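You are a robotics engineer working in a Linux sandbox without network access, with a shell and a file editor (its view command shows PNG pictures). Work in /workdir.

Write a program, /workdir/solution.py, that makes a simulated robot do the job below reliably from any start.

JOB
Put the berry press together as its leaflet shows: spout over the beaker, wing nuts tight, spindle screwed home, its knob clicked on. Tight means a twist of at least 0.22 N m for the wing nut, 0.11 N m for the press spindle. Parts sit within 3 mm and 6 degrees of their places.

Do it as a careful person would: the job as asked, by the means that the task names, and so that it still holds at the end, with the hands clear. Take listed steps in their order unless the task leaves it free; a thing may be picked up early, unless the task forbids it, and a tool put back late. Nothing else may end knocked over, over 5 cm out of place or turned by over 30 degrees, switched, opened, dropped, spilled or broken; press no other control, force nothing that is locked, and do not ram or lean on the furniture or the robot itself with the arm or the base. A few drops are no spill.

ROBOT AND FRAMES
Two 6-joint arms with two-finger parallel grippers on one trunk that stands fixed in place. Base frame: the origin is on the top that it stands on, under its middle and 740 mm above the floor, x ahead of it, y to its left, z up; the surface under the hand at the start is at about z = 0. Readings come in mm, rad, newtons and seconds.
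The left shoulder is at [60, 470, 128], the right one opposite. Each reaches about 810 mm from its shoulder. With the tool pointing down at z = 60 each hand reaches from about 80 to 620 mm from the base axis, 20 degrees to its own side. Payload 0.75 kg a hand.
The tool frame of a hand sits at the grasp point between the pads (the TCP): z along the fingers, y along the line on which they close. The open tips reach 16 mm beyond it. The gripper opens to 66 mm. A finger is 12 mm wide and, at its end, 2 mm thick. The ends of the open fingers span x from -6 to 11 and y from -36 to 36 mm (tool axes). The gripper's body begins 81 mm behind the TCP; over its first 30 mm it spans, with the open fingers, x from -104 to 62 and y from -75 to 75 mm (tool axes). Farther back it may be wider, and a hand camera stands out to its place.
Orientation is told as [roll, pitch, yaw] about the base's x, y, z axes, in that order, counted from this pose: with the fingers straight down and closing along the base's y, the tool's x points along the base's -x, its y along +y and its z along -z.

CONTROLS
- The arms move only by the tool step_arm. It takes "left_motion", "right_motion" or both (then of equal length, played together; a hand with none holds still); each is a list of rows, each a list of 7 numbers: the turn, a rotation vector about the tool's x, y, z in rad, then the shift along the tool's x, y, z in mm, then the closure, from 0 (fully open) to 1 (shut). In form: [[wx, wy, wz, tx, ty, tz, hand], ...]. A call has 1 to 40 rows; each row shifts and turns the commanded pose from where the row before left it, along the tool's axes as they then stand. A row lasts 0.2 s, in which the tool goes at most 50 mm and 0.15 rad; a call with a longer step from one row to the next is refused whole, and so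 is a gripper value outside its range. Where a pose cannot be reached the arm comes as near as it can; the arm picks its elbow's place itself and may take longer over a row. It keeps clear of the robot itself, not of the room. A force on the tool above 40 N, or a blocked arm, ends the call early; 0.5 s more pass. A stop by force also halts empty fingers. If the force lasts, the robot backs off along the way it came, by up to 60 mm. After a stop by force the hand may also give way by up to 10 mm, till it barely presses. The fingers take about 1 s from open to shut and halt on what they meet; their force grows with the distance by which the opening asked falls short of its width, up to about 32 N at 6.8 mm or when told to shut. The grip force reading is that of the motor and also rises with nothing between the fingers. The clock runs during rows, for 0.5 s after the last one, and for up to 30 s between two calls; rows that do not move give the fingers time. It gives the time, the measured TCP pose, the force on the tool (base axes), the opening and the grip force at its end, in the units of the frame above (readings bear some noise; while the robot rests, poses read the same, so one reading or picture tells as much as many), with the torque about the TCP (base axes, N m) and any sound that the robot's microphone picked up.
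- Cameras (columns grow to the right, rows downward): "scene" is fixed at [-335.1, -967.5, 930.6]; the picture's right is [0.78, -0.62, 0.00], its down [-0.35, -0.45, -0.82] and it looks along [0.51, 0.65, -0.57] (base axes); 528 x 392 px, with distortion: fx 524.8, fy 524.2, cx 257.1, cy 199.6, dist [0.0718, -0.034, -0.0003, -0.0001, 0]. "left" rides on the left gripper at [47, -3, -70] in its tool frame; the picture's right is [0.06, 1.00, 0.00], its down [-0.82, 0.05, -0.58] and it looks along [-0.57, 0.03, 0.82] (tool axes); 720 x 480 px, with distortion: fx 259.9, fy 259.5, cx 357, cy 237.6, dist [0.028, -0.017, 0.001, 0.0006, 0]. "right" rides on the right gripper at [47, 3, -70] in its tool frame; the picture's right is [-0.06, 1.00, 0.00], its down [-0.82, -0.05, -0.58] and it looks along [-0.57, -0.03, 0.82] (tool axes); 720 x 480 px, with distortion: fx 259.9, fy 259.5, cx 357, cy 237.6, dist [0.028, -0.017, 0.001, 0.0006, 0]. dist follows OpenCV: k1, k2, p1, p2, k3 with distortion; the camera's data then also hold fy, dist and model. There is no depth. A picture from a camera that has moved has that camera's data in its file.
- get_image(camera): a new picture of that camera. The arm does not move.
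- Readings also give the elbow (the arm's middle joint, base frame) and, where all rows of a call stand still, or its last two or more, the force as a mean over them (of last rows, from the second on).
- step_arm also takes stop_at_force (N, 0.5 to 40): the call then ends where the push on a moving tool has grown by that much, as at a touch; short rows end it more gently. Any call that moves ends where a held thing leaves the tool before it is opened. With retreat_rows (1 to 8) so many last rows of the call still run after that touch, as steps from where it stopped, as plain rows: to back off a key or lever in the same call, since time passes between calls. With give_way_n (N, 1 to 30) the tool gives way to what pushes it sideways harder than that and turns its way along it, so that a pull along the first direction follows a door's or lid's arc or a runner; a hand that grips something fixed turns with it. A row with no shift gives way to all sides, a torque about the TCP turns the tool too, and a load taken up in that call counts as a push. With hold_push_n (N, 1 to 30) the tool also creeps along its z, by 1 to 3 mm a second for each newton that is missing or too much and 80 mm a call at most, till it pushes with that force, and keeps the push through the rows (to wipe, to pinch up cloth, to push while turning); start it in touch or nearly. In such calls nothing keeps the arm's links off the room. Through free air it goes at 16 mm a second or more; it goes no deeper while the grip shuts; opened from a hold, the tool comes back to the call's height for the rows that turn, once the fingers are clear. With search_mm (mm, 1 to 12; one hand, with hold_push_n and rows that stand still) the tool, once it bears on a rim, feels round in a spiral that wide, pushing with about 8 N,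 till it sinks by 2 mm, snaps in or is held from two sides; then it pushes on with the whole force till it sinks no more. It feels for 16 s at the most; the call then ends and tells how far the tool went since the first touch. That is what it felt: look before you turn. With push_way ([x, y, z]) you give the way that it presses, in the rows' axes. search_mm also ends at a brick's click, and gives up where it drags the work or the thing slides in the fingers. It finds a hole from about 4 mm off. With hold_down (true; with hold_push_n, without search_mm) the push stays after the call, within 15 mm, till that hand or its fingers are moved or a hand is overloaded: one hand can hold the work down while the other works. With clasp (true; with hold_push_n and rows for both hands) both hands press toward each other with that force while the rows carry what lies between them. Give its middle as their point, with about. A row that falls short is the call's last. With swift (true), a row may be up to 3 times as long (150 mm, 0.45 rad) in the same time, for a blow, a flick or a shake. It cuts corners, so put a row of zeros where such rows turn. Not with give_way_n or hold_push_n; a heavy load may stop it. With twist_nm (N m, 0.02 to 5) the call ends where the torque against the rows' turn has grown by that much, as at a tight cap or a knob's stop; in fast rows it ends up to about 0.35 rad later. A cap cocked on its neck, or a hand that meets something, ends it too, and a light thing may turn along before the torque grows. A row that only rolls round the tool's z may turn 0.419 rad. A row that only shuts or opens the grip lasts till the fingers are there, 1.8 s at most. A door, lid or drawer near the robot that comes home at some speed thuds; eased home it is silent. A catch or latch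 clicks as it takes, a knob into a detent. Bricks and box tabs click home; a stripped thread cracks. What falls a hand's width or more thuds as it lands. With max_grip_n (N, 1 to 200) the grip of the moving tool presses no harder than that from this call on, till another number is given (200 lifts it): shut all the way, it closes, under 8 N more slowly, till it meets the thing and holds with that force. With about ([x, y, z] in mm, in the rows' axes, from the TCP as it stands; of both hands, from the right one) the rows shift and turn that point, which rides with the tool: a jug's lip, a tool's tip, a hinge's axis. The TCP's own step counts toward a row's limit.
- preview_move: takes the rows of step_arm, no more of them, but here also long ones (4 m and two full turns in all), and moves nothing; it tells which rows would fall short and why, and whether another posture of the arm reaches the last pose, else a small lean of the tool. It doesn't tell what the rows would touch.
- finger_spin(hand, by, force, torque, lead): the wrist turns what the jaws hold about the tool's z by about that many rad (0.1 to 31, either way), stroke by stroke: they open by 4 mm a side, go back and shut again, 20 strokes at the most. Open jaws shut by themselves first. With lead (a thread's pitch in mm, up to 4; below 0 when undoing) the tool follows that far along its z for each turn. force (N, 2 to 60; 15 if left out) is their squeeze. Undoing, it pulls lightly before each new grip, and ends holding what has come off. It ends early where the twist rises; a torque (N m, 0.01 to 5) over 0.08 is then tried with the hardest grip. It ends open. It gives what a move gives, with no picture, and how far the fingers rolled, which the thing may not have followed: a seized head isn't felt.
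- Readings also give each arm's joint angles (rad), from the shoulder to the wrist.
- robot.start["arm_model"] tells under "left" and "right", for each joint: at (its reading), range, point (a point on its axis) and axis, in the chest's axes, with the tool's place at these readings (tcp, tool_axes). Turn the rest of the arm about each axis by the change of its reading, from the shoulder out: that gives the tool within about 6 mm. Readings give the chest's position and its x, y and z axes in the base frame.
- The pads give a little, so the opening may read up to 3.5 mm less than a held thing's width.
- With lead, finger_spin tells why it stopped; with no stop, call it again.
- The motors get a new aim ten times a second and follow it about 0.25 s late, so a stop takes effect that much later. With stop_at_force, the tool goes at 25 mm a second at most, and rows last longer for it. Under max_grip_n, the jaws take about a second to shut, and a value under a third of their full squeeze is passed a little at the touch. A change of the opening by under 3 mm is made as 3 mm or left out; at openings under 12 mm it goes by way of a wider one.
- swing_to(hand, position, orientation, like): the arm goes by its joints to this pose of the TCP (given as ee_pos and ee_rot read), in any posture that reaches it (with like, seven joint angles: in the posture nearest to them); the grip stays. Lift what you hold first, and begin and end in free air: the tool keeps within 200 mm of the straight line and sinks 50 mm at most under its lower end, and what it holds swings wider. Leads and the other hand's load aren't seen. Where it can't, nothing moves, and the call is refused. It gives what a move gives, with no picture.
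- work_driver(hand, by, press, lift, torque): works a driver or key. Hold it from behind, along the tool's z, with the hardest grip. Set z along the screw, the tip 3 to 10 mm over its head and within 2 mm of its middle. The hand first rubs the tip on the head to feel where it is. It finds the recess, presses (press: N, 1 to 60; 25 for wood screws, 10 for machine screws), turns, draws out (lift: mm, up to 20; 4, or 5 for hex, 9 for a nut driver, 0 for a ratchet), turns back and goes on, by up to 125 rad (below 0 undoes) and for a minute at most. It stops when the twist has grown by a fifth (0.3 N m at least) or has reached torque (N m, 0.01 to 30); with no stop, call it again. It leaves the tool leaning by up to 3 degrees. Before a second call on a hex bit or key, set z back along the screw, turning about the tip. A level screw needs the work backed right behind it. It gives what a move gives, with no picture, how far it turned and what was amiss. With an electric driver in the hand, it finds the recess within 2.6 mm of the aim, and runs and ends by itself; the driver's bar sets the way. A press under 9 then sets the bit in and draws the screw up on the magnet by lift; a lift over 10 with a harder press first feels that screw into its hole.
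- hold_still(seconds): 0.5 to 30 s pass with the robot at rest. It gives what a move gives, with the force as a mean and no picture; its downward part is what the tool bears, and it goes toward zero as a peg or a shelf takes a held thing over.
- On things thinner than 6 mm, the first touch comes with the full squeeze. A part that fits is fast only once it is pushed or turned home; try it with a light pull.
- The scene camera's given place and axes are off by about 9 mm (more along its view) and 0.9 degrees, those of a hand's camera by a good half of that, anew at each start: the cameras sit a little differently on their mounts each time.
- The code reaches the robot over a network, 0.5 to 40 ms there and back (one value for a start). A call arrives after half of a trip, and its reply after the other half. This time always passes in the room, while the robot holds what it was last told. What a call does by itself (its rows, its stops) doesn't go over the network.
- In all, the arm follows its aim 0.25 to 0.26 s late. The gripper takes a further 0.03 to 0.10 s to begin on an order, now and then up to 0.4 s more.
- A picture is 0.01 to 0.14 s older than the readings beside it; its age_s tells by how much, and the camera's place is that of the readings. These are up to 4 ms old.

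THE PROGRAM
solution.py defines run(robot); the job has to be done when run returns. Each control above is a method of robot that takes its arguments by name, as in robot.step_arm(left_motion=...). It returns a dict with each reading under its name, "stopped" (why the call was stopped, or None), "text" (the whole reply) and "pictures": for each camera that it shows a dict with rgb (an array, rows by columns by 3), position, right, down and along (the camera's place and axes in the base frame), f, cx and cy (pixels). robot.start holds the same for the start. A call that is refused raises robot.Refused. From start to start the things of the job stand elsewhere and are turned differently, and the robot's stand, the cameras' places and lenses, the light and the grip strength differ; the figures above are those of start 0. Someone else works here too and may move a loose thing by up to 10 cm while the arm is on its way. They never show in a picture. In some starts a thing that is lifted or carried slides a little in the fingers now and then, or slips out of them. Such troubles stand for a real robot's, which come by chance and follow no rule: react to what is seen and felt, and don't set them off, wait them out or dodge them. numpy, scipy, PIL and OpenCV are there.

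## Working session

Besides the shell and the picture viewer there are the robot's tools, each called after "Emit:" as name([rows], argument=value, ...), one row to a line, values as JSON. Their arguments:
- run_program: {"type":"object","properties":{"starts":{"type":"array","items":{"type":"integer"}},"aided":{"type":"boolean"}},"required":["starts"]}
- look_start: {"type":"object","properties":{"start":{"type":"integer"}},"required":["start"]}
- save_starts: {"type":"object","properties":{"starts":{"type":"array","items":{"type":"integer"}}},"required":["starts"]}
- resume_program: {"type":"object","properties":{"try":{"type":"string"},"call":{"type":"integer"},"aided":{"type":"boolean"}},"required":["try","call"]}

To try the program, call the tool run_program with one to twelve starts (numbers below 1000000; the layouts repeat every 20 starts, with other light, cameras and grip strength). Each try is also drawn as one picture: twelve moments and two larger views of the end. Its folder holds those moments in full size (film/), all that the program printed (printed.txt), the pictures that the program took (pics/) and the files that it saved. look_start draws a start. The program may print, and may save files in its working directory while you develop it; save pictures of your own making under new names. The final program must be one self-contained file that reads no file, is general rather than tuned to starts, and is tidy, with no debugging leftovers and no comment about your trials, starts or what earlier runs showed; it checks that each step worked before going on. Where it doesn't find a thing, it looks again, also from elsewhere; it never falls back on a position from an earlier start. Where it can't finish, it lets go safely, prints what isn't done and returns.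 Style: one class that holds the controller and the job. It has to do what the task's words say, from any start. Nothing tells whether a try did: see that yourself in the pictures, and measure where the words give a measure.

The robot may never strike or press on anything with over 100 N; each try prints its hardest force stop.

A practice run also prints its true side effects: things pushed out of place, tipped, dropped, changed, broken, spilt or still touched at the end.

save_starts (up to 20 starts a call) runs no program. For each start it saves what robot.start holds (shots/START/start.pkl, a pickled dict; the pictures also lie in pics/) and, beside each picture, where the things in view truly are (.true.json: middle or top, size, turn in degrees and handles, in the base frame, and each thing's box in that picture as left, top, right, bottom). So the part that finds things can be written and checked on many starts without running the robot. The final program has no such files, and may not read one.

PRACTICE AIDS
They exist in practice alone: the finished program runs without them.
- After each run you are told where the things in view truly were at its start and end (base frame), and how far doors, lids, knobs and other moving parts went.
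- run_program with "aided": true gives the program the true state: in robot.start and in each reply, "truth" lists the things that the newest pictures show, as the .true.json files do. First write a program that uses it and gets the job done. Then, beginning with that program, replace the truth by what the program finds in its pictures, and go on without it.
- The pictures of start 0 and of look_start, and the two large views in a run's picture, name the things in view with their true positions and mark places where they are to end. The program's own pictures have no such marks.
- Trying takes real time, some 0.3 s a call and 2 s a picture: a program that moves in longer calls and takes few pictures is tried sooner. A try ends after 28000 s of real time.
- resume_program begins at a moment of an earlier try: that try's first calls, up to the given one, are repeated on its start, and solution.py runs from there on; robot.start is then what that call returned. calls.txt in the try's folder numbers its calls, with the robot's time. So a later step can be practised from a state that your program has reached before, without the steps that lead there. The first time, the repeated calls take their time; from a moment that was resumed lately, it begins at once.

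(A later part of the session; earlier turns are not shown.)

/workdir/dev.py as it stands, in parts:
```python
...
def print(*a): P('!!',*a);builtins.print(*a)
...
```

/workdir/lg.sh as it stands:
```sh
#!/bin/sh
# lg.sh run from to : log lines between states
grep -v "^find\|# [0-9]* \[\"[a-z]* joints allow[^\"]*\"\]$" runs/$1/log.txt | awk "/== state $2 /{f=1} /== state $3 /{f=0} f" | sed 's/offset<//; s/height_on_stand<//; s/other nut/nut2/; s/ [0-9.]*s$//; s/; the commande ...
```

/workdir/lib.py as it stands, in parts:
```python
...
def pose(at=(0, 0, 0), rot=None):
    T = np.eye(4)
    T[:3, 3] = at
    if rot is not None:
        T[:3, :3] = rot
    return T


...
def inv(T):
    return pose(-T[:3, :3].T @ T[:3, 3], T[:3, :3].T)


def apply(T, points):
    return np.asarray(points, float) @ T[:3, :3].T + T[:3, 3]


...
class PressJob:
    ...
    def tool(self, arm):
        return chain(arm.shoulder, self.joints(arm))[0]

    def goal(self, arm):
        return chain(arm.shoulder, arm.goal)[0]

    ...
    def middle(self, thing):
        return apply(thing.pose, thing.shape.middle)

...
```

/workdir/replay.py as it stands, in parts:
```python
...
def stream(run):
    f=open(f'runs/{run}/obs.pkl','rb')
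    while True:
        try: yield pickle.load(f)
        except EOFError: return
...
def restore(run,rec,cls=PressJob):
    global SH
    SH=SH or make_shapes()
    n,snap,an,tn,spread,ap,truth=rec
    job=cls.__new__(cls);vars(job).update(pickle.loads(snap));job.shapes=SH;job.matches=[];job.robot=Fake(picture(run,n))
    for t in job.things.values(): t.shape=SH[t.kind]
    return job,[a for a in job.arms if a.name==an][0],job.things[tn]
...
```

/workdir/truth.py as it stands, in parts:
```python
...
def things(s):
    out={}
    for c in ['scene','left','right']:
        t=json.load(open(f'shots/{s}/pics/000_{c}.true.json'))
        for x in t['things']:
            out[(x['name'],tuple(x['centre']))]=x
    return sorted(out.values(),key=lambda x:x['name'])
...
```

```bash
cd /workdir && for r in 55 57; do echo == $r; sh lg.sh 029_start$r 6 9 190 | grep -v "roll \|tighten\|screw_sp\| off " | head -60; done
```

```text
== 55
== state 6 nut call 266 real 1593
plan left cost 4.40 w 40 pick lean 43 place lean 45 halfway True
270 t640 l take nut sc 0.61/105 w55.4 at [202.8 -231.1 18.3] tilt 90.3 err [-3.2 -6.1 1.3] tilt 90
272 t643 l take nut sc 0.64/132 w55.4 at [202.6 -228.9 19.5] tilt 90.1 err [-3.4 -3.9 2.5] tilt 90
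276 t649 l track nut sc 0.67/131 w38.8 at [202.2 -229.2 60.8] tilt 90.4 err [-2.8 -3.2 1.8] tilt 90 slid 0.3mm 0.9deg
278 t658 l track nut sc 0.58/131 w38.4 at [216.2 282.6 59. ] tilt 5.0 err [-6.8 -2.4 -1. ] tilt 6 slid 1.5mm 5.7deg
280 t660 l track nut sc 0.55/131 w38.4 at [215.8 280.5 29.9] tilt 0.6 err [-6.2 -2.5 -1.1] tilt 1 slid 1.8mm 6.0deg
284 t667 l set_down nut sc 0.56/102 w56.4 at [215.7 280.9 17.3] tilt 2.0 err [-6.3 -2.1 -2.7] tilt 0
plan left cost 0.38 w 16.4 pick lean 2 place lean 0 halfway False
287 t694 l take nut sc 0.57/89 w32.6 at [216.6 279.8 19.7] tilt 0.6 err [-5.4 -3.2 -0.3] tilt 0
289 t696 l take nut sc 0.53/113 w32.6 at [216.5 280.1 20.2] tilt 1.1 err [-5.5 -2.9 0.2] tilt 0
293 t702 l track nut sc 0.54/108 w15.3 at [218.7 278.8 59.6] tilt 1.2 err [-5.3 -3.2 -0.4] tilt 1 slid 1.3mm 0.6deg
 # 342 ['stopped in row 15 (left hand): the torque grew by the amount asked']
 # 350 ['stopped in row 2 (left hand): the held thing left the tool']
!! The nut needs another try: the left arm was stopped: stopped in row 2 (left hand): the held thing left the tool
 # 358 ['stopped in row 5 (left hand): the torque grew by the amount asked']
== state 7 nut call 369 real 2224
plan left cost 7.22 w 11 pick lean 6 place lean 0 halfway True
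372 t939 l take nut2 sc 0.55/88 w26.5 at [314.9 320.6 13.3] tilt 88.9 err [-4.1 -2.4 -3.7] tilt 90
374 t941 l take nut2 sc 0.49/109 w26.5 at [315.3 320.1 13.9] tilt 88.4 err [-3.7 -2.9 -3.1] tilt 90
378 t947 l track nut2 sc 0.54/84 w10.9 at [315.9 320.8 55.4] tilt 89.8 err [-4.1 -2.2 -2.6] tilt 89 slid 1.1mm 4.7deg
380 t951 l track nut2 sc 0.54/85 w10.9 at [244.6 291.7 56.6] tilt 91.2 err [-4.4 -3.3 -2.4] tilt 89 slid 1.0mm 5.4deg
382 t953 l track nut2 sc 0.53/80 w10.9 at [244.3 289.2 27.6] tilt 91.9 err [-3.7 -3.8 -2.4] tilt 88 slid 1.0mm 7.4deg
386 t960 l set_down nut2 sc 0.50/85 w26.9 at [244.9 288.2 15. ] tilt 88.2 err [-4.1 -3.8 -2. ] tilt 90
plan left cost 3.63 w 40 pick lean 48 place lean 40 halfway True
389 t986 l take nut2 sc 0.57/107 w55.8 at [244.7 290.9 16.9] tilt 90.6 err [-4.3 -1.1 -0.1] tilt 90
391 t989 l take nut2 sc 0.56/126 w55.8 at [243.4 289.4 17.6] tilt 90.1 err [-5.6 -2.6 0.6] tilt 90
395 t995 l track nut2 sc 0.55/123 w38.8 at [243.3 291.3 56.5] tilt 90.3 err [-5.7 -1.7 0.5] tilt 90 slid 0.5mm 0.7deg
397 t1003 l track nut2 sc 0.56/126 w38.1 at [244.7 290. 59.2] tilt 8.8 err [-5.3 -2. -0.8] tilt 10 slid 0.7mm 9.6deg
399 t1006 l track nut2 sc 0.51/127 w38.1 at [243.9 289.7 30.4] tilt 0.9 err [-6.1 -2.3 -0.6] tilt 1 slid 0.6mm 10.3deg
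403 t1013 l set_down nut2 sc 0.56/99 w56.1 at [244.3 290. 18.1] tilt 0.9 err [-6.7 -1. -1.9] tilt 0
plan left cost 0.84 w 16.4 pick lean 21 place lean 20 halfway False
406 t1023 l take nut2 sc 0.62/80 w32.0 at [245.9 288.3 20.3] tilt 1.4 err [-5.1 -2.7 0.3] tilt 0
408 t1025 l take nut2 sc 0.60/102 w32.0 at [245.7 287.5 20.3] tilt 1.2 err [-5.3 -3.5 0.3] tilt 0
412 t1031 l track nut2 sc 0.61/97 w15.3 at [244.8 287.8 59.8] tilt 1.2 err [-5.2 -3.2 0.8] tilt 0 slid 0.3mm 0.3deg
 # 478 ['stopped in row 6 (right hand): the torque grew by the amount asked']
== state 8 spindle call 491 real 2939
plan left cost 1.09 w 29 pick lean 36 place lean 45 halfway False
495 t1253 l take spindle sc 0.24/124 w45.6 at [327.1 408.9 22.7] tilt 96.2 err [-17.9 -2.1 0.7] tilt 80
!! The spindle needs another try: the spindle is not where it was
plan left cost 1.26 w 29 pick lean 31 place lean 50 halfway False
507 t1295 l take spindle sc 0.54/132 w44.9 at [340.5 410.9 22.6] tilt 80.6 err [-4.5 -0.1 0.6] tilt 80
509 t1298 l take spindle sc 0.53/156 w44.9 at [340.5 410.9 23.2] tilt 80.6 err [-4.5 -0.1 1.2] tilt 80
513 t1303 l track spindle sc 0.50/158 w28.2 at [339.7 411.8 62.8] tilt 81.5 err [-5.3 -0.2 2.8] tilt 80 slid 0.7mm 1.3deg
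 # 569 ['stopped in row 10 (left hand): the torque grew by the amount asked']
== 57
== state 6 nut call 227 real 1232
plan left cost 3.99 w 40 pick lean 43 place lean 45 halfway True
231 t506 l take nut sc 0.47/97 w56.2 at [181.8 -217.7 17.8] tilt 85.8 err [-2.2 -2.7 0.8] tilt 90
233 t509 l take nut sc 0.44/110 w56.2 at [181.9 -217.7 17.8] tilt 77.3 err [-2.1 -2.7 0.8] tilt 90
!! The nut needs another try: the hand does not get to the nut
plan right cost 4.56 w 40 pick lean 46 place lean 40 halfway True
251 t584 r take nut2 sc 0.68/108 w55.6 at [256.7 -239.2 18.6] tilt 89.8 err [1.7 1.8 1.6] tilt 90
253 t586 r take nut2 sc 0.67/133 w55.6 at [256.5 -238.6 18.6] tilt 90.2 err [1.5 2.4 1.6] tilt 90
258 t593 r track nut2 sc 0.71/134 w38.7 at [256.3 -236.6 58.7] tilt 90.7 err [1.3 2.4 1.7] tilt 90 slid 0.3mm 1.2deg
260 t601 r track nut2 sc 0.69/133 w38.7 at [367.6 -240.9 60.3] tilt 0.6 err [0.6 2.1 2.3] tilt 1 slid 0.4mm 1.7deg
262 t604 r track nut2 sc 0.59/134 w38.7 at [369.1 -240.4 27.1] tilt 0.5 err [0.1 1.6 0.1] tilt 1 slid 1.0mm 1.2deg
266 t609 r set_down nut2 sc 0.64/106 w55.6 at [368.5 -240.7 18.9] tilt 0.9 err [-0.5 1.3 -1.1] tilt 0
plan right cost 2.01 w 16.4 pick lean 39 place lean 40 halfway False
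269 t637 r take nut2 sc 0.64/94 w32.7 at [370.5 -237.3 21.6] tilt 1.3 err [1.5 4.7 1.6] tilt 0
271 t640 r take nut2 sc 0.60/114 w32.7 at [371.4 -237.6 22.2] tilt 1.4 err [2.4 4.4 2.2] tilt 0
277 t648 r track nut2 sc 0.59/114 w15.4 at [368.7 -236.7 59.5] tilt 2.5 err [1.7 3.3 2.5] tilt 1 slid 3.0mm 1.1deg
 # 333 ['stopped in row 8 (left hand): the torque grew by the amount asked']
== state 7 nut call 341 real 1978
plan right cost 3.02 w 40 pick lean 38 place lean 50 halfway True
345 t855 r take nut sc 0.61/109 w56.5 at [184.9 -213.4 15.5] tilt 89.8 err [0.9 1.6 -1.5] tilt 90
347 t857 r take nut sc 0.59/134 w56.5 at [184.7 -212.6 16.2] tilt 91.1 err [0.7 2.4 -0.8] tilt 90
353 t866 r track nut sc 0.62/127 w38.5 at [190.2 -214.4 51.1] tilt 92.0 err [0.2 2.6 -0.9] tilt 91 slid 1.6mm 5.9deg
355 t875 r track nut sc 0.68/129 w38.5 at [441.3 -202.1 59.3] tilt 0.6 err [0.3 1.9 1.3] tilt 1 slid 0.6mm 6.0deg
357 t877 r track nut sc 0.68/128 w38.5 at [440.1 -201.8 32. ] tilt 0.7 err [1.1 2.2 2. ] tilt 1 slid 0.6mm 5.6deg
361 t884 r set_down nut sc 0.68/111 w55.6 at [438.5 -200.5 21.9] tilt 1.5 err [-0.5 3.5 1.9] tilt 0
plan right cost 0.29 w 16.4 pick lean 10 place lean 10 halfway False
364 t895 r take nut sc 0.66/100 w32.5 at [440.5 -201.9 20. ] tilt 1.5 err [1.5 2.1 -0. ] tilt 0
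366 t897 r take nut sc 0.63/128 w32.5 at [440.6 -201.9 20.3] tilt 2.0 err [1.6 2.1 0.3] tilt 0
370 t903 r track nut sc 0.66/122 w15.4 at [443. -203.9 60. ] tilt 1.3 err [1. 2.1 1. ] tilt 1 slid 1.0mm 0.7deg
 # 394 ['stopped in row 15 (right hand): the held thing left the tool']
!! The nut needs another try: the right arm was stopped: stopped in row 15 (right hand): the held thing left the tool
 # 424 ['stopped in row 10 (right hand): the torque grew by the amount asked']
== state 8 spindle call 433 real 2519
plan left cost 2.88 w 29 pick lean 38 place lean 50 halfway False
437 t1110 l take spindle sc 0.60/148 w45.4 at [488.3 329.5 19. ] tilt 82.9 err [-2.7 1.5 0. ] tilt 84
!! The spindle needs another try: the spindle is not where it was
plan left cost 3.06 w 16.8 pick lean 7 place lean 10 halfway True
450 t1175 l take spindle sc 0.58/127 w33.0 at [487.5 330.2 18.2] tilt 83.6 err [-3.5 2.2 -0.8] tilt 84
452 t1178 l take spindle sc 0.59/157 w33.0 at [487.8 330.2 18.1] tilt 83.0 err [-3.2 2.2 -0.9] tilt 84
456 t1184 l track spindle sc 0.54/149 w16.9 at [487.8 332.4 57.9] tilt 83.2 err [-2.2 2.4 -0.1] tilt 84 slid 1.3mm 0.3deg
458 t1191 l track spindle sc 0.55/151 w16.9 at [279.2 265.6 57.2] tilt 80.4 err [-1.8 1.6 1.2] tilt 81 slid 1.4mm 0.7deg
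460 t1193 l track spindle sc 0.47/147 w16.9 at [278.2 265.1 30.3] tilt 80.9 err [-2.8 1.1 0.3] tilt 81 slid 1.6mm 0.7deg
464 t1199 l set_down spindle sc 0.19/131 w33.0 at [279.4 273. 20.9] tilt 81.3 err [-0.6 -10. -1.1] tilt 80
plan left cost 1.26 w 29 pick lean 35 place lean 45 halfway False
476 t1238 l take spindle sc 0.68/121 w45.0 at [276.3 284.5 21.2] tilt 79.9 err [-3.7 1.5 -0.8] tilt 80
478 t1241 l take spindle sc 0.70/134 w45.0 at [276.1 284.3 21.6] tilt 80.3 err [-3.9 1.3 -0.4] tilt 80
482 t1246 l track spindle sc 0.60/127 w28.2 at [276.1 284.2 59.6] tilt 80.4 err [-3.9 2.2 -0.4] tilt 81 slid 0.5mm 0.5deg
 # 550 ['stopped in row 10 (left hand): the torque grew by the amount asked']
```

```bash
cd /workdir && sh lg.sh 029_start51 6 7 170 | sed -n '16,70p'; sed -n '307,330p' runs/029_start51/replies.txt | grep -v get_image | cut -c1-250
```

```text
266 t574 l track nut2 sc 0.58/101 w15.4 off [-0.6 -0.1 0.6] tilt 0.9 yaw 45 | st 0.48/377 err [-0.4 0.8 1. ] tilt 0 slid 1.5mm 1.3deg
269 t579 l sits nut2 sc 0.60/87 w26.4 off [-0.8 -0.1 0.3] tilt 1.6 yaw 45 | st 0.50/348 err [-0.4 0.8 0.7] tilt 0
270 t579 l sits nut2 sc 0.60/86 w26.4 off [-0.4 0.1 0. ] tilt 0.0 yaw 45 | st 0.53/347 err [-0.3 1. 0.5] tilt 0
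273 t585 l tighten_nut nut2 sc 0.56/107 w54.5 off [-0.4 0.1 -0.6] tilt 0.2 yaw 44 | st 0.52/350 err [-0.3 1. -0.2] tilt 0
 roll 0 34->134/135 w 23.8 tw 0.08 err [-1.6 -0.5 1. ]
 roll 0 -77->134/135 w 23.8 tw 0.06 err [-1.3 -2. 0.1]
 roll 0 -76->134/135 w 24.4 tw 0.07 err [-1.4 -0.9 0.1]
 roll 0 -76->134/135 w 24.1 tw 0.03 err [-1.2 -1. 0.7]
284 t622 l tighten_nut nut2 sc 0.55/127 w54.2 off [-0.9 -0.1 -1.6] tilt 0.2 yaw -37 | st 0.52/128 err [-0.8 0.8 0.8] tilt 0
 roll 0 -64->135/135 w 23.8 tw 0.06 err [-1.8 -0.8 0.3]
 roll 0 -76->134/135 w 24.1 tw 0.06 err [-1.2 -0.6 0.3]
 roll 0 -77->134/135 w 23.8 tw 0.03 err [-1.3 -2.1 0.9]
 roll 0 -77->134/135 w 23.8 tw 0.04 err [-1.4 -1. 0.3]
295 t661 l tighten_nut nut2 sc 0.55/126 w53.9 off [-0.7 0.1 -4.6] tilt 0.2 yaw -37 | st 0.53/136 err [-0.6 1.1 -0.2] tilt 0
 roll 0 -64->134/135 w 24.1 tw 0.04 err [-0.9 -0.5 0.2]
 roll 0 -77->134/135 w 23.8 tw 0.04 err [-0.9 -1.2 0.2]
 roll 0 -77->134/135 w 23.8 tw 0.08 err [-1. -1.6 -0.4]
 roll 0 -77->134/135 w 24.1 tw 0.07 err [-1.3 -1.4 -0.4]
306 t699 l tighten_nut nut2 sc 0.53/124 w54.2 off [-0.5 0.2 -7.1] tilt 0.2 yaw -38 | st 0.53/141 err [-0.4 1.2 0.2] tilt 0
 # 309 ['stopped in row 12 (left hand): the torque grew by the amount asked']
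 roll 1 -63->67/135 w 23.8 tw -0.02 err [0. 0. 0.]
 roll 0 67->71/71 w 24.1 tw -0.02 err [0.6 0.1 0.6]
 roll 0 71->74/75 w 24.4 tw 0.15 err [0.5 -0.4 0.1]
 roll 0 74->76/79 w 24.6 tw 0.37 err [0.3 -0.2 -0.2]
 roll 0 76->79/83 w 24.9 tw 0.55 err [0.3 -0.2 -0.2]
 # 315 ['stopped in row 2 (left hand): the held thing left the tool']
!! The nut needs another try: the left arm was stopped: stopped in row 2 (left hand): the held thing left the tool
320 t730 l tighten_nut nut2 sc 0.31/110 w54.2 off [-0.4 0.1 -6.7] tilt 0.2 yaw -43 | st 0.54/144 err [-0.4 1.1 0.7] tilt 0
321 t730 l tighten_nut nut2 sc 0.57/115 w54.2 off [-0.7 0.4 -8.4] tilt 0.5 yaw 21 | st 0.52/145 err [-0.6 1.4 -1.1] tilt 0
 # 324 ['stopped in row 5 (left hand): the torque grew by the amount asked']
 roll 1 -122->-97/135 w 22.9 tw -0.01 err [0. 0. 0.]
 roll 0 -97->-93/-93 w 23.2 tw 0.04 err [0.2 0.9 -0. ]
 roll 0 -93->-92/-89 w 23.5 tw 0.50 err [-0.1 0.5 0. ]
330 t747 l tighten_nut nut2 sc 0.55/130 w53.4 off [-0.5 0. -6.9] tilt 0.3 yaw -166 | st 0.56/208 err [-0.5 1. 0.4] tilt 0
307 step_arm {'left_motion': 8} 701.7 [360.5, 228.0, 215.3] [0.008, 0.007, 0.454] F [0.4, -1.2, 3.2] T [0.04, 0.15, 0.03] w 54.2 0.1 ["left joints allow a turn about the tool's z of: [4.189, -1.92]"]
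308 step_arm {'left_motion': 2} 702.7 [361.2, 228.4, 215.4] [0.007, 0.007, 0.452] F [-2.1, 1.2, -1.0] T [0.01, -0.01, 0.01] w 54.2 0.2 ["left joints allow a turn about the tool's z of: [4.189, -1.92]"]
309 step_arm {'left_motion': 16, 'max_grip_n': 15, 'twist_nm': 0.1} 706.8 [359.9, 226.0, 215.2] [-0.011, -0.004, -1.822] F [0.1, -0.2, 0.5] T [0.08, 0.07, 0.02] w 20.9 0.0 ["left joints allow a turn about the tool's z of: [1.92, -4.189]", 'stopped in
310 swing_to {'hand': 'left'} 707.5 [360.1, 225.8, 215.5] [-0.009, -0.004, -1.822] F [-4.9, 3.2, -2.6] T [-0.05, -0.17, -0.02] w 23.8 0.2 []
311 step_arm {'left_motion': 3} 708.7 [360.3, 225.9, 215.7] [-0.009, -0.003, -1.893] F [-3.8, 3.0, -3.0] T [-0.04, -0.19, -0.02] w 24.1 0.5 ["left joints allow a turn about the tool's z of: [1.745, -4.189]"]
312 step_arm {'left_motion': 3} 709.8 [359.9, 225.9, 215.9] [-0.008, -0.006, -1.946] F [-2.7, 2.7, 0.1] T [-0.01, -0.04, 0.15] w 24.4 1.4 ["left joints allow a turn about the tool's z of: [1.745, -4.189]"]
313 step_arm {'left_motion': 3} 711.5 [359.9, 225.8, 215.9] [-0.009, -0.007, -1.99] F [-1.6, -0.3, 0.7] T [0.0, 0.06, 0.37] w 24.6 3.2 ["left joints allow a turn about the tool's z of: [1.571, -4.363]"]
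314 step_arm {'left_motion': 3} 712.6 [359.9, 225.9, 215.8] [-0.009, -0.007, -2.041] F [-3.6, 0.7, -0.3] T [-0.08, -0.06, 0.55] w 24.9 2.9 ["left joints allow a turn about the tool's z of: [1.571, -4.363]"]
315 step_arm {'left_motion': 2} 713.9 [360.2, 226.2, 215.9] [-0.009, -0.004, -2.031] F [-3.5, 0.8, -0.8] T [0.06, 0.13, -0.01] w 24.4 0.2 ["left joints allow a turn about the tool's z of: [1.571, -4.363]", 'stopped in row 2 (left hand): the held thin
316 swing_to {'hand': 'left'} 714.6 [360.2, 226.0, 216.1] [-0.007, -0.005, -2.033] F [-4.4, 3.3, -2.3] T [-0.03, -0.16, 0.02] w 24.4 0.2 []
317 step_arm {'left_motion': 8} 719.3 [361.9, 224.8, 261.0] [-0.007, -0.003, -2.035] F [-5.4, 3.1, -4.0] T [-0.1, -0.09, 0.0] w 24.1 0.1 ["left joints allow a turn about the tool's z of: [1.571, -4.363]"]
318 step_arm {'left_motion': 2, 'max_grip_n': 200} 722.2 [362.0, 224.7, 261.1] [-0.007, -0.003, -2.035] F [0.9, -2.0, 1.4] T [0.14, 0.07, 0.02] w 54.2 0.0 ["left joints allow a turn about the tool's z of: [1.571, -4.363]"]
319 step_arm {'left_motion': 30} 730.0 [362.4, 228.3, 244.0] [0.003, 0.004, 0.456] F [4.7, -3.8, 1.8] T [0.02, 0.05, -0.02] w 54.2 0.0 ["left joints allow a turn about the tool's z of: [4.189, -1.92]"]
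322 step_arm {'left_motion': 28} 738.1 [361.4, 227.9, 214.3] [0.007, 0.0, 1.482] F [1.9, -1.3, 1.6] T [0.09, 0.02, 0.02] w 54.2 0.1 ["left joints allow a turn about the tool's z of: [5.061, -0.873]"]
323 step_arm {'left_motion': 2} 739.0 [361.4, 227.9, 214.3] [0.007, 0.0, 1.482] F [-0.9, 0.1, -0.8] T [-0.02, -0.08, 0.0] w 54.2 0.1 ["left joints allow a turn about the tool's z of: [5.061, -0.873]"]
324 step_arm {'left_motion': 20, 'max_grip_n': 15, 'twist_nm': 0.1} 741.5 [362.6, 229.4, 214.7] [0.007, 0.003, 1.044] F [1.0, -1.3, 1.5] T [0.09, 0.03, 0.0] w 22.9 0.0 ["left joints allow a turn about the tool's z of: [4.712, -1.222]", 'stopped in ro
325 swing_to {'hand': 'left'} 742.2 [362.6, 229.4, 214.7] [0.007, 0.003, 1.044] F [0.1, 1.0, -0.9] T [0.03, -0.05, -0.01] w 22.9 0.0 []
326 step_arm {'left_motion': 3} 743.4 [362.6, 229.6, 214.8] [0.009, 0.004, 0.981] F [-0.5, 1.0, -1.9] T [-0.07, -0.13, 0.04] w 23.2 0.1 ["left joints allow a turn about the tool's z of: [4.538, -1.396]"]
327 step_arm {'left_motion': 3} 744.5 [362.6, 229.6, 214.9] [0.009, 0.005, 0.958] F [-3.5, 1.0, -3.4] T [0.04, -0.09, 0.5] w 23.5 0.8 ["left joints allow a turn about the tool's z of: [4.538, -1.396]"]
328 step_arm {'left_motion': 2} 745.5 [362.7, 229.6, 214.9] [0.007, 0.004, 0.962] F [-0.2, 0.2, -2.4] T [-0.01, 0.07, 0.06] w 23.5 1.7 ["left joints allow a turn about the tool's z of: [4.538, -1.396]"]
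329 step_arm {'left_motion': 4, 'max_grip_n': 200} 747.2 [362.3, 229.5, 215.1] [0.011, -0.002, 1.508] F [-2.1, 2.3, -1.5] T [0.01, -0.09, 0.02] w 53.4 0.1 ["left joints allow a turn about the tool's z of: [5.236, -0.873]"]
```

```bash
cd /workdir && sh lg.sh 029_start57 7 8 170 | sed -n '18,60p'; sed -n '392,396p' runs/029_start57/replies.txt | grep -v get_image | cut -c1-250
```

```text
382 t922 r sits nut sc 0.65/99 w26.6 off [-0. 0.1 0.2] tilt 0.0 yaw -30 | st 0.64/334 err [0.1 0.3 0.6] tilt 0
385 t931 r tighten_nut nut sc 0.62/112 w53.5 off [0.2 0.1 0.5] tilt 0.1 yaw -30 | st 0.60/312 err [0.4 0.4 0.9] tilt 0
 roll 0 21->134/135 w 24.3 tw 0.04 err [0.9 0.3 -2.6]
 roll 0 -77->134/135 w 24.1 tw 0.04 err [0. -0.6 -2.9]
 roll 0 -77->134/135 w 23.4 tw 0.03 err [-0.7 -0.3 -0.1]
 # 394 ['stopped in row 15 (right hand): the held thing left the tool']
!! The nut needs another try: the right arm was stopped: stopped in row 15 (right hand): the held thing left the tool
399 t983 r tighten_nut nut sc 0.64/113 w53.9 off [0.1 -0.1 -2.4] tilt 0.2 yaw 91 | st 0.66/305 err [0.3 0. 0. ] tilt 0
 roll 0 -100->134/135 w 23.7 tw 0.04 err [1.1 -1.4 -0.7]
 roll 0 -77->134/135 w 22.9 tw 0.01 err [0.9 -1.7 1.8]
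 roll 0 -77->134/135 w 23.4 tw 0.04 err [0.2 -1.5 0.3]
 roll 0 -77->134/135 w 23.6 tw 0.05 err [0.3 -1.4 -0.3]
410 t1025 r tighten_nut nut sc 0.64/136 w53.5 off [-0.1 -0.2 -4.8] tilt 0.2 yaw 59 | st 0.67/336 err [0. -0.1 -0.3] tilt 0
 roll 0 -68->134/135 w 22.9 tw 0.03 err [0.5 -1.8 1.5]
 roll 0 -76->134/135 w 23.8 tw 0.03 err [1.8 -1.7 -0.5]
 roll 0 -76->134/135 w 23.2 tw 0.03 err [2.2 -1.2 -0.5]
 roll 0 -76->135/135 w 23.8 tw 0.04 err [1.4 -1.6 0.1]
421 t1071 r tighten_nut nut sc 0.60/128 w53.9 off [-0.1 -0.2 -7.1] tilt 0.2 yaw 55 | st 0.65/339 err [0. -0.1 0.3] tilt 0
 # 424 ['stopped in row 10 (right hand): the torque grew by the amount asked']
 roll 1 -64->50/135 w 23.8 tw -0.01 err [0.3 0.5 -0.9]
 roll 0 50->53/54 w 24.1 tw 0.11 err [0.4 0.6 -1.4]
 roll 0 53->56/58 w 24.8 tw 0.33 err [0.4 0.6 -1.4]
 roll 0 56->59/62 w 25.1 tw 0.42 err [0.6 0.9 -1.4]
 roll 0 59->63/66 w 25.3 tw 0.50 err [0.5 0.7 -2. ]
432 t1088 r tighten_nut nut sc 0.56/130 w53.9 off [0.1 0.4 -7.1] tilt 0.1 yaw 134 | st 0.61/349 err [0.2 0.5 0.4] tilt 0
392 step_arm {'right_motion': 18, 'max_grip_n': 15, 'twist_nm': 0.1} 956.1 [357.2, -57.3, 220.8] [0.063, 0.007, -1.393] F [2.0, 2.2, 0.1] T [-0.07, 0.1, 0.03] w 23.4 0.7 ["right joints allow a turn about the tool's z of: [0.698, -5.411]"]
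393 step_arm {'right_motion': 12, 'max_grip_n': 200} 959.4 [357.4, -57.0, 221.1] [-0.059, 0.024, 2.288] F [-2.6, -2.8, -3.4] T [0.16, -0.02, -0.01] w 54.4 0.1 ["right joints allow a turn about the tool's z of: [4.363, -1.571]"]
394 step_arm {'right_motion': 18, 'max_grip_n': 15, 'twist_nm': 0.1} 965.9 [356.1, -57.4, 220.2] [0.057, -0.028, -0.841] F [1.9, 3.9, 4.3] T [-0.14, 0.08, 0.0] w 24.1 0.8 ["right joints allow a turn about the tool's z of: [1.222, -4.712]", 'stopped i
395 swing_to {'hand': 'right'} 966.6 [356.0, -57.5, 220.2] [0.057, -0.028, -0.841] F [-0.5, 0.2, -1.2] T [0.1, -0.09, 0.01] w 24.0 0.4 []
396 step_arm {'right_motion': 8} 972.1 [354.0, -56.8, 264.5] [0.053, -0.022, -0.848] F [-6.4, -8.3, -5.4] T [0.07, -0.13, 0.01] w 23.8 0.0 ["right joints allow a turn about the tool's z of: [1.222, -4.712]"]
```

```bash
cd /workdir && grep -n -B12 -A3 "does not get to" runs/029_start55/log.txt | grep -v "joints allow" | cut -c1-200; sed -n '233,240p' runs/029_start57/replies.txt | grep -v get_image | cut -c1-200
```

```text
6-find beaker 0.68 8s (array([190.1, 407.7,  31. ]), 0)
7-find block 0.64 19s (array([427. , 391.8,  25.6]), 2)
8-find disc 0.72 10s (array([241.1, 247.6,  21.3]), 1)
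9-find pan 0.61 35s (array([392.8, 274.9,  21.1]), 0)
10-find plate 0.57 7s (array([ 503. , -263.8,   38.6]), 11)
11-find knob 0.53 7s (array([ 176.5, -130.2,   19. ]), 15)
12-find nut 0.62 42s (array([ 202.4, -227. ,   17.6]), 87)
13-find other nut 0.55 40s (array([175.2, 117.7,  11.8]), 119)
14-find spindle 0.47 41s (array([348.4, 392.1,  23.2]), 81)
15-plan left cost 7.52 w 40 pick lean 17 place lean 20 halfway True
16-49 t124 l take other nut sc 0.55/66 w56.1 at [176.9 115.3   9. ] tilt 121.6 err [-4.1 -4.7 -2. ] tilt 117 2.0s
17-51 t127 l take other nut sc 0.49/123 w56.1 at [176.8 114.3  10.7] tilt 121.6 err [-4.2 -5.7 -0.3] tilt 117 1.5s
18:!! The nut needs another try: the hand does not get to the nut
19-find other nut 0.60 0s (array([175.4, 118.3,  12.1]), 115)
20-plan left cost 7.81 w 40 pick lean 17 place lean 20 halfway True
21-67 t197 l take other nut sc 0.63/99 w56.1 at [175.3 117.6   9.6] tilt 115.1 err [-5.7 -2.4 -1.4] tilt 117 1.5s
22-69 t199 l take other nut sc 0.62/128 w56.1 at [175.3 117.   10.4] tilt 115.6 err [-5.7 -3.  -0.6] tilt 117 1.8s
23:!! The nut needs another try: the hand does not get to the nut
24-find other nut 0.60 0s (array([175.4, 118.2,  12.2]), 115)
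25-plan left cost 8.10 w 11 pick lean 26 place lean 10 halfway True
26-86 t278 l take other nut sc 0.56/84 w26.9 at [176.5 115.1  10.3] tilt 114.6 err [-4.5 -4.9 -0.7] tilt 117 1.4s
234 step_arm {'left_motion': 11} 512.6 [188.4, -214.3, 39.0] [-0.274, -0.569, -1.23] F [-3.1, 11.6, 3.3] T [-0.07, -0.19, 0.05] w 56.1 0.1 ["left joints allow a turn about the tool's z of: [2.967, -3.
235 step_arm {'left_motion': 3} 513.8 [188.2, -214.2, 38.5] [-0.262, -0.571, -1.244] F [2.0, -6.7, 11.0] T [0.24, -0.23, 0.04] w 55.9 0.1 ["left joints allow a turn about the tool's z of: [2.967, -3.1
236 step_arm {'left_motion': 3} 514.9 [187.8, -213.7, 38.5] [-0.251, -0.569, -1.253] F [-1.7, 7.3, 6.5] T [-0.21, -0.22, -0.01] w 56.1 0.1 ["left joints allow a turn about the tool's z of: [2.967, -3.
237 step_arm {'left_motion': 8} 519.0 [186.6, -187.5, 68.3] [-0.253, -0.548, -1.252] F [3.9, -14.6, -1.9] T [0.2, -0.04, -0.04] w 56.2 0.1 ["left joints allow a turn about the tool's z of: [2.793, -3.
238 step_arm {'right_motion': 2, 'max_grip_n': 200} 522.5 [270.2, -423.8, 317.0] [0.099, 0.129, 0.026] F [1.3, -0.5, 1.1] T [0.01, -0.02, 0.05] w 65.7 0.0 ["right joints allow a turn about the tool's 
239 step_arm {'left_motion': 40} 533.2 [310.3, 400.4, 411.3] [-0.216, -0.046, 0.008] F [4.1, -0.9, 3.9] T [-0.09, -0.18, 0.0] w 56.2 0.1 ["left joints allow a turn about the tool's z of: [3.316, -2.79
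240 step_arm {'left_motion': 8} 535.4 [271.5, 412.6, 322.6] [-0.178, 0.133, 0.007] F [4.4, -0.5, 4.3] T [-0.04, 0.18, -0.03] w 56.2 0.1 ["left joints allow a turn about the tool's z of: [3.142, -2.793
```

```bash
cd /workdir && for r in 55 57 58; do echo == $r; grep -n "find spindle\|take spindle\|spindle needs" runs/029_start$r/log.txt | cut -c1-170; done; cat src/i_find.py
```

```text
== 55
14:find spindle 0.47 41s (array([348.4, 392.1,  23.2]), 81)
220:495 t1253 l take spindle sc 0.24/124 w45.6 at [327.1 408.9  22.7] tilt 96.2 err [-17.9  -2.1   0.7] tilt 80 2.4s
221:!! The spindle needs another try: the spindle is not where it was
222:find spindle 0.48 6s (array([337.8, 411. ,  22.7]), 80)
224:507 t1295 l take spindle sc 0.54/132 w44.9 at [340.5 410.9  22.6] tilt 80.6 err [-4.5 -0.1  0.6] tilt 80 1.4s
225:509 t1298 l take spindle sc 0.53/156 w44.9 at [340.5 410.9  23.2] tilt 80.6 err [-4.5 -0.1  1.2] tilt 80 1.4s
== 57
14:find spindle 0.51 76s (array([468. , 323.3,  24.5]), 88)
189:437 t1110 l take spindle sc 0.60/148 w45.4 at [488.3 329.5  19. ] tilt 82.9 err [-2.7  1.5  0. ] tilt 84 2.2s
190:!! The spindle needs another try: the spindle is not where it was
191:find spindle 0.36 80s (array([488.6, 330.9,  18.9]), 84)
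193:450 t1175 l take spindle sc 0.58/127 w33.0 at [487.5 330.2  18.2] tilt 83.6 err [-3.5  2.2 -0.8] tilt 84 1.5s
194:452 t1178 l take spindle sc 0.59/157 w33.0 at [487.8 330.2  18.1] tilt 83.0 err [-3.2  2.2 -0.9] tilt 84 1.3s
199:find spindle 0.54 6s (array([277.9, 285.1,  21.2]), 80)
201:476 t1238 l take spindle sc 0.68/121 w45.0 at [276.3 284.5  21.2] tilt 79.9 err [-3.7  1.5 -0.8] tilt 80 1.5s
202:478 t1241 l take spindle sc 0.70/134 w45.0 at [276.1 284.3  21.6] tilt 80.3 err [-3.9  1.3 -0.4] tilt 80 1.3s
== 58
14:find spindle 0.45 89s (array([288. , 275.2,  20.4]), 79)
17:find spindle 0.42 6s (array([290.2, 279.5,  20.8]), 80)
182:415 t1037 l take spindle sc 0.47/128 w33.1 at [271.4 280.8  19.7] tilt 80.5 err [-4.6  1.8 -2.3] tilt 80 2.1s
183:!! The spindle needs another try: the spindle is not where it was
184:find spindle 0.43 1s (array([268.8, 280.6,  20.2]), 79)
186:427 t1078 l take spindle sc 0.60/125 w44.8 at [272.8 278.   21.5] tilt 80.4 err [-3.2 -1.  -0.5] tilt 80 1.5s
187:429 t1080 l take spindle sc 0.58/153 w44.8 at [273.2 278.3  21.1] tilt 80.4 err [-2.8 -0.7 -0.9] tilt 80 1.2s

    # ------------------------------------------------------------ finding

    def calibrate(self, views):
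        """Fits the joint offsets and camera mounts so that the rays to shared features meet, and the
        fingers are where the pictures show them."""
        spots, self.matches = [features(view) for view in views], []
        for (first, a), (second, b) in combinations(zip(views, spots), 2):
            if first.camera[:3, 2] @ second.camera[:3, 2] > 0.3:
                a, b = shared_rays(a, b)
                if len(a):
                    self.matches.append(Record(first=first, second=second, a=a, b=b))
        self.adjust(views, [], (20, 10, 7, 5, 3, 2, 1, 0.8), self.matches, noise=0.1 * DEG)

    def mask(self, views, thing, level):
        """Marks the pixels in which nothing else that is known stands above a level."""
        others = self.bodies([thing, self.things["board"], *self.parts_on(thing)]) + [(self.shapes["robot"], pose())]
        for view in views:
            view.free = free_pixels(view, others, level)

    def balance_colours(self, views):
        """Finds each camera's colour cast from the grey board."""
        board = self.things["board"]
        top = apply(board.pose, board.shape.skin[board.shape.normals[:, 2] > 0.9])
        for arm in self.arms:
            hues = []
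            for view in (view for view in views if view.arm is arm):
                pixels, _, seen = project(view, top)
                u, v = pixels[seen].astype(int).T
                hues.append(view.hue[v, u][view.free[v, u]])
            arm.cast = (np.median(np.vstack(hues), 0) - BOARD_HUE).astype(np.float32)

    def likely_spots(self, thing, views, count):
        """Places on the table where the views show the thing's colour among short edges."""
        grid = np.stack(np.meshgrid(np.arange(40, 700, 6.0), np.arange(-640, 640, 6.0), [BOARD_TOP + 8], indexing="ij"), -1)[:, :, 0]
        total, weights = np.zeros(grid.shape[:2]), np.full(grid.shape[:2], 0.5)
        for view in views:
            blurred = cv2.GaussianBlur(view.edges, (0, 0), 5)
            busy = np.sqrt(np.maximum(blurred[..., 0] - 0.9 * np.hypot(blurred[..., 1], blurred[..., 2]), 0))
            likely = cv2.GaussianBlur(colour_fit(view.hue - view.arm.cast, LOOKS[thing.kind].colour) * busy * view.free, (0, 0), 2)
            pixels, depth, seen = project(view, grid.reshape(-1, 3))
            found = sampled(np.dstack([likely, view.free.astype(np.float32)]), pixels.reshape(*total.shape, 2))
            weight = (seen * np.minimum(300 / depth, 1.3) ** 2).reshape(total.shape)
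            total += weight * found[..., 0]
            weights += weight * found[..., 1]
        rating = ndimage.gaussian_filter(total / weights, thing.shape.radius / 11)
        peaks = np.flatnonzero(rating == ndimage.maximum_filter(rating, 7))
        peaks = peaks[np.argsort(-rating.ravel()[peaks])[:count]]
        return grid.reshape(-1, 3)[peaks] * [1, 1, 0]

    def best_views(self, views, point, count):
        """The nearest views in which a point lies free."""
        def rating(view):
            pixels, depth, seen = project(view, [point])
            u, v = np.clip(pixels[0], 12, view.size - 13).astype(int)
            return seen[0] * view.free[v - 12:v + 13, u - 12:u + 13].mean() / (depth[0] + 150)

        return sorted((view for view in views if rating(view)), key=rating, reverse=True)[:count]

    def search(self, thing, views, spot, reach, step, levels):
        """Tries the thing's likely orientations on a grid about a spot. Gives (votes, pose) for each."""
        shifts = np.array(list(product(*(np.arange(-r, r + 1, step) for r in reach), levels)))
        fields, board, turns = [], self.things["board"], LOOKS[thing.kind].turns
        for view in views:
            blur = np.clip(0.6 * step * view.focal[0] / np.linalg.norm(view.camera[:3, 3] - spot), 1.2, 6)
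            field = 2.5 * blur * cv2.GaussianBlur(view.edges * view.free[..., None], (0, 0), blur)
            fields.append(np.dstack([view.free.astype(np.float32), field[..., 1:]]))
        if LOOKS[thing.kind].tilts:
            local = apply(inv(board.pose), spot)
            margins = board.shape.high[:2] - abs(local[:2])
            side = abs(margins).argmin()
            if abs(margins[side]) < thing.shape.radius + 20:
                axis = np.cross(Z, np.sign(local[side]) * board.pose[:3, side])
                turns = turns + [turn(tilt * DEG * axis) @ rot for tilt in LOOKS[thing.kind].tilts for rot in turns]
        results = []
        for rot in turns:
            T = resting(thing.shape, rot, spot)
            votes, length = sum(edge_votes(view, field, thing.shape, T, shifts) for view, field in zip(views, fields))
            votes = votes / (length + 0.6 * length.max() + 0.2)
            results.append((votes.max(), shifted(T, shifts[votes.argmax()])))
        return sorted(results, key=lambda result: -result[0])

    def rate(self, thing, views, T):
        """Refines a guessed pose. Rates it by the edges that were found, by the colour within them, by how
        much of it is in view and by whether the thing would rest there, neither afloat nor sunk into something."""
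        self.place(thing, T)
        colour, board = LOOKS[thing.kind].colour, self.things["board"]
        if colour:
            views = self.best_views(views, self.middle(thing), 6)
        self.adjust(views, [(thing, doubt(8, 6))], (5, 3, 2, 1.2, 0.8), noise=1e-6)
        if not colour:
            return thing.score
        skin, normals = apply(thing.pose, thing.shape.skin), thing.shape.normals @ thing.pose[:3, :3].T
        fits, in_view = [0.0], 0.0
        for view in views:
            pixels, _, seen = project(view, skin)
            fronts = (normals * unit(view.camera[:3, 3] - skin)).sum(1) > 0.5
            u, v = pixels[seen & fronts].round().astype(int).T
            fits += list(colour_fit(view.hue[v, u] - view.arm.cast, colour)[view.free[v, u]])
            in_view = max(in_view, view.free[v, u].sum() / max(fronts.sum(), 1))
        afloat = min(apply(inv(board.pose), skin)[:, 2].min(),
                     *(distance_to(body, apply(inv(T), skin)).min() for body, T in self.bodies([thing, *self.parts_on(thing)])))
        return thing.score * min(np.mean(fits) / 0.6, 1) * min(in_view / 0.7, 1) / (1 + (afloat / 8) ** 4)

    def find(self, thing, views, levels=(0, BOARD_TOP)):
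        """Looks for a thing in the views, gives it the pose that fits best and returns its rating."""
        size, best, block = max(thing.shape.radius, 40), Record(rating=0, pose=thing.pose), self.things["block"]

        def try_out(T):
            rating = self.rate(thing, views, T)
            if rating > best.rating:
                best.rating, best.pose = rating, thing.pose

        def try_about(spot, levels=levels, reach=(0.7 * size, 0.7 * size), step=max(size / 22, 3), count=4):
            near = self.best_views(views, spot, count) if count else views
            for votes, T in self.search(thing, near, spot * [1, 1, 0], reach, step, levels)[:4] if near else ():
                if votes > 0.08:
                    try_out(T)

        if thing.kind == "spindle" and block.pose is not None and thing.pose is None:
            self.mask(views, thing, BOARD_TOP + 40)
            try_out(block.pose @ pose(4 * Z))
        elif thing.pose is not None:
            last, bottom = self.middle(thing), apply(thing.pose, thing.shape.skin)[:, 2].min()
            self.mask(views, thing, last[2])
            try_out(thing.pose)
            if best.rating < GOOD_FIT:
                try_about(last, [bottom])
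        if best.rating < GOOD_FIT:
            self.mask(views, thing, max(levels) + 3)
            if LOOKS[thing.kind].colour:
                for spot in self.likely_spots(thing, views, 12):
                    if best.rating < GOOD_FIT:
                        try_about(spot + 20 * Z)
                if best.rating:
                    try_about(apply(best.pose, thing.shape.middle), step=max(size / 30, 2.5), count=5)
            else:
                try_about(450 * X, reach=(250, 500), step=12, count=None)
        self.place(thing, best.pose)
        return best.rating

    def survey(self, arms):
        """Pictures of the whole table, from those survey postures that are free."""
        room, views = self.room(), []
        for arm in arms:
            self.set_opening(arm, OPEN)
            for q in SURVEY * arm.signs:
                if self.clearance(room, arm, [q], self.hand_points(OPEN)) > ROUTE_MARGIN:
                    self.travel(arm, q, room)
                    views.append(self.look(arm))
            self.park(arm)
        return views

    def look_around(self, point, arms):
        """Nearer pictures of a point from several sides."""
        arm = min(arms, key=lambda arm: np.linalg.norm(arm.shoulder - point))
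        room, hand, views = self.room(), self.hand_points(OPEN), []
        self.set_opening(arm, OPEN)
        outward = unit((point - arm.shoulder) * [1, 1, 0])
        for ahead, aside in ((0.3, 0.45), (0.1, 0), (0.3, -0.45), (0.6, 0)):
            tilt, tools = ahead * np.cross(outward, Z) + aside * outward, []
            for yaw, far in product(ROUND, (190, 240, 290)):
                rot = turn(tilt) @ turn(yaw * Z) @ DOWN
                tools.append(pose(point - rot @ (arm.mount[:3, 3] + far * unit(Z - 0.18 * X)), rot))
            rated = [(reach_cost(*joints_for(arm.shoulder, T)) + T[2, 3] / 300, T) for T in tools]
            for cost, T in sorted(rated, key=lambda item: item[0]):
                q = joints_for(arm.shoulder, T)[0]
                if cost < np.inf and T[2, 3] > 125 and self.clearance(room, arm, [q], hand) > 2 * ROUTE_MARGIN:
                    with suppress(Trouble):
                        self.go(arm, T)
                        views.append(self.look(arm))
                    break
        return views

    def anchor(self, views, without=()):
        """Corrects the views by the known things, and scores these."""
        known = [thing for thing in self.things.values()
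                 if thing.pose is not None and thing.kind != "leaflet" and not any(thing is other for other in without)]
        self.adjust(views, [(thing, doubt(0.05, 0.3)) for thing in known], (5, 3, 2, 1.2, 0.8), noise=0.2 * DEG)

    def locate(self, thing):
        """Finds a thing anew: near where it was last, then all over the table. A weak match counts only
        once it has been seen from close by, and a poor one only once the whole table has been searched too."""
        arms = [arm for arm in self.arms if not arm.held]
        away = [thing, *self.parts_on(thing), *(arm.held for arm in self.arms)]
        spot, views, visited, surveyed = None if thing.pose is None else self.middle(thing), [], [], False
        for _ in range(5):
            if spot is not None:
                visited.append(spot * [1, 1, 0] + 20 * Z)
                views += self.look_around(visited[-1], arms)
            elif not surveyed:
                views, surveyed = views + self.survey(arms), True
            else:
                break
            self.anchor(views, away)
            last, rating = thing.pose, self.find(thing, views, (0, BOARD_TOP, BASE_TOP))
            spot = self.middle(thing) if rating > (0 if surveyed else WEAK_FIT) else None
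            close = spot is not None and any(np.linalg.norm((spot - other)[:2]) < 60 for other in visited)
            if rating > ((POOR_FIT if surveyed else WEAK_FIT) if close else SURE_FIT):
                thing.lost = False
                return
            spot = None if close else spot
            if rating < WEAK_FIT:
                self.place(thing, last)
        raise Trouble(f"the {thing.kind} was not found")

    def take_stock(self):
        """Surveys the table, calibrates the arms and finds all things."""
        for arm in self.arms:
            self.sync(arm)
            T = self.goal(arm)
            self.slide(arm, shifted(T, 50 * Z + 40 * unit((arm.shoulder - T[:3, 3]) * [1, 1, 0])), free=False)
            self.follow(arm, self.sweep(arm, arm.goal, SURVEY[0] * arm.signs))
        views = self.survey(self.arms)
        self.calibrate(views)
        for thing in self.things.values():
            rating = self.find(thing, views, (0, BOARD_TOP) if LOOKS[thing.kind].colour else [0])
            thing.lost = rating < SURE_FIT and LOOKS[thing.kind].colour is not None and thing.kind != "block"
            if rating < WEAK_FIT:
                thing.pose = None
            if thing.kind == "board":
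                if thing.pose is None:
                    raise Trouble("the board was not found")
                self.balance_colours(views)
        found = [(thing, doubt(2, 2)) for thing in self.things.values() if thing.pose is not None and thing.kind != "leaflet"]
        self.adjust(views, found, (2, 1.2, 0.8), self.matches, noise=0.1 * DEG)
```

```bash
cd /workdir && sed -n '48,56p;66,73p' runs/029_start55/replies.txt | grep -v get_image | cut -c1-150; cat > t64.py <<'EOF'
from replay import *
run=sys.argv[1]
for rec in stream(run):
    if rec[0] in map(int,sys.argv[2:]):
        job,arm,th=restore(run,rec);print(rec[0],'tool',job.tool(arm)[:3,3],'goal',job.goal(arm)[:3,3],'z',job.tool(arm)[:3,2].round(2)*100,'y',job.tool(arm)[:3,1].round(2)*100)
        b=job.things['board'];print(' board',b.pose[:3,3],'thing in board frame',apply(inv(b.pose),job.middle(th)))
EOF
python3 t64.py 029_start55 49 51 67 69; python3 t64.py 029_start57 231 233
python3 - <<'EOF'
import cv2,numpy as np
ims=[cv2.imread(f'/workdir/runs/029_start{s}/o{n:04d}.jpg') for s,n in ((55,51),(55,69),(57,231),(57,233))]
cv2.imwrite('/workdir/v/a.jpg',np.vstack([np.hstack(ims[:2]),np.hstack(ims[2:])]))
EOF
```

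```text
48 step_arm {'left_motion': 18} 124.4 [158.1, 111.0, 63.0] [0.244, -0.19, -1.019] F [0.5, -0.4, 2.3] T [0.08, 0.05, 0.06] w 56.1 0.1 ["left joints all
50 step_arm {'left_motion': 7} 126.6 [166.7, 106.8, 31.0] [0.251, -0.249, -1.049] F [0.5, -0.8, 2.4] T [0.12, 0.01, 0.09] w 56.1 0.0 ["left joints all
52 step_arm {'left_motion': 5} 128.4 [167.1, 104.8, 25.4] [0.248, -0.249, -1.075] F [-3.7, 6.1, 17.6] T [0.2, 0.44, -0.12] w 55.1 0.1 ["left joints al
53 step_arm {'left_motion': 3} 129.5 [166.9, 104.7, 25.3] [0.246, -0.251, -1.075] F [-5.7, 9.6, 27.0] T [0.25, 0.74, -0.27] w 54.7 0.2 ["left joints a
54 step_arm {'left_motion': 3} 130.6 [166.6, 104.8, 25.1] [0.242, -0.255, -1.077] F [-6.7, 11.7, 34.0] T [0.31, 0.99, -0.27] w 54.4 0.0 ["left joints 
55 step_arm {'left_motion': 8} 134.9 [158.6, 107.7, 58.9] [0.243, -0.248, -1.042] F [0.0, -1.7, -3.1] T [-0.17, -0.04, -0.04] w 56.1 0.1 ["left joints
56 step_arm {'left_motion': 2, 'max_grip_n': 200} 138.2 [158.5, 107.0, 60.9] [0.241, -0.253, -1.04] F [-0.1, -2.5, -2.4] T [0.01, -0.02, 0.0] w 66.0 0
66 step_arm {'left_motion': 35} 196.8 [155.3, 110.5, 64.0] [-0.269, 0.136, 2.13] F [-0.4, 4.1, 0.6] T [-0.03, -0.01, 0.03] w 56.1 0.1 ["left joints al
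68 step_arm {'left_motion': 7} 199.1 [164.4, 113.0, 28.9] [-0.252, 0.139, 2.131] F [0.3, -1.0, 2.3] T [0.11, 0.02, 0.07] w 56.1 0.1 ["left joints allo
70 step_arm {'left_motion': 5} 201.0 [165.1, 112.2, 23.7] [-0.251, 0.14, 2.121] F [-3.8, 4.0, 17.4] T [0.15, 0.47, -0.04] w 55.1 0.0 ["left joints all
71 step_arm {'left_motion': 3} 202.2 [165.0, 112.0, 23.6] [-0.251, 0.141, 2.115] F [-3.6, 5.7, 22.2] T [0.1, 0.6, -0.14] w 55.1 0.0 ["left joints allo
72 step_arm {'left_motion': 3} 203.3 [164.7, 111.8, 23.6] [-0.253, 0.143, 2.108] F [-6.9, 10.3, 29.9] T [0.12, 0.85, -0.2] w 54.4 0.1 ["left joints al
73 step_arm {'left_motion': 8} 207.1 [158.0, 109.7, 60.0] [-0.255, 0.148, 2.131] F [0.3, -0.4, -3.3] T [-0.13, -0.02, -0.02] w 56.1 0.0 ["left joints 
49 tool [159.6 119.8  63.2] goal [159.5 117.8  64.7] z [ 29.   2. -96.] y [78. 58. 24.]
 board [335.2  79.3   0.1] thing in board frame [-159.5   40.1   11.3]
51 tool [169.8 114.4  31.7] goal [169.4 116.2  30.5] z [ 33.  -4. -94.] y [78. 57. 25.]
 board [335.2  79.3   0.1] thing in board frame [-158.    37.1    8.9]
67 tool [156.5 118.8  65.3] goal [156.9 118.7  65. ] z [ 28.   7. -96.] y [-78. -57. -27.]
 board [335.3  79.2   0.2] thing in board frame [-159.6   40.2   12. ]
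69 tool [166.3 120.9  29.9] goal [166.2 120.8  31.2] z [ 27.   6. -96.] y [-78. -58. -25.]
 board [335.3  79.2   0.2] thing in board frame [-159.8   39.5    9.4]
231 tool [ 176.7 -172.9   58.9] goal [ 176.9 -173.2   60.7] z [ 10. -68. -73.] y [99. 17. -3.]
 board [331.3  29.2  -0.2] thing in board frame [-146.2 -243.6   17.3]
233 tool [ 181.7 -201.6   36.9] goal [ 180.8 -201.2   37.5] z [  4. -65. -75.] y [99. 14. -6.]
 board [331.3  29.2  -0.2] thing in board frame [-146.7 -248.6   17.6]
```

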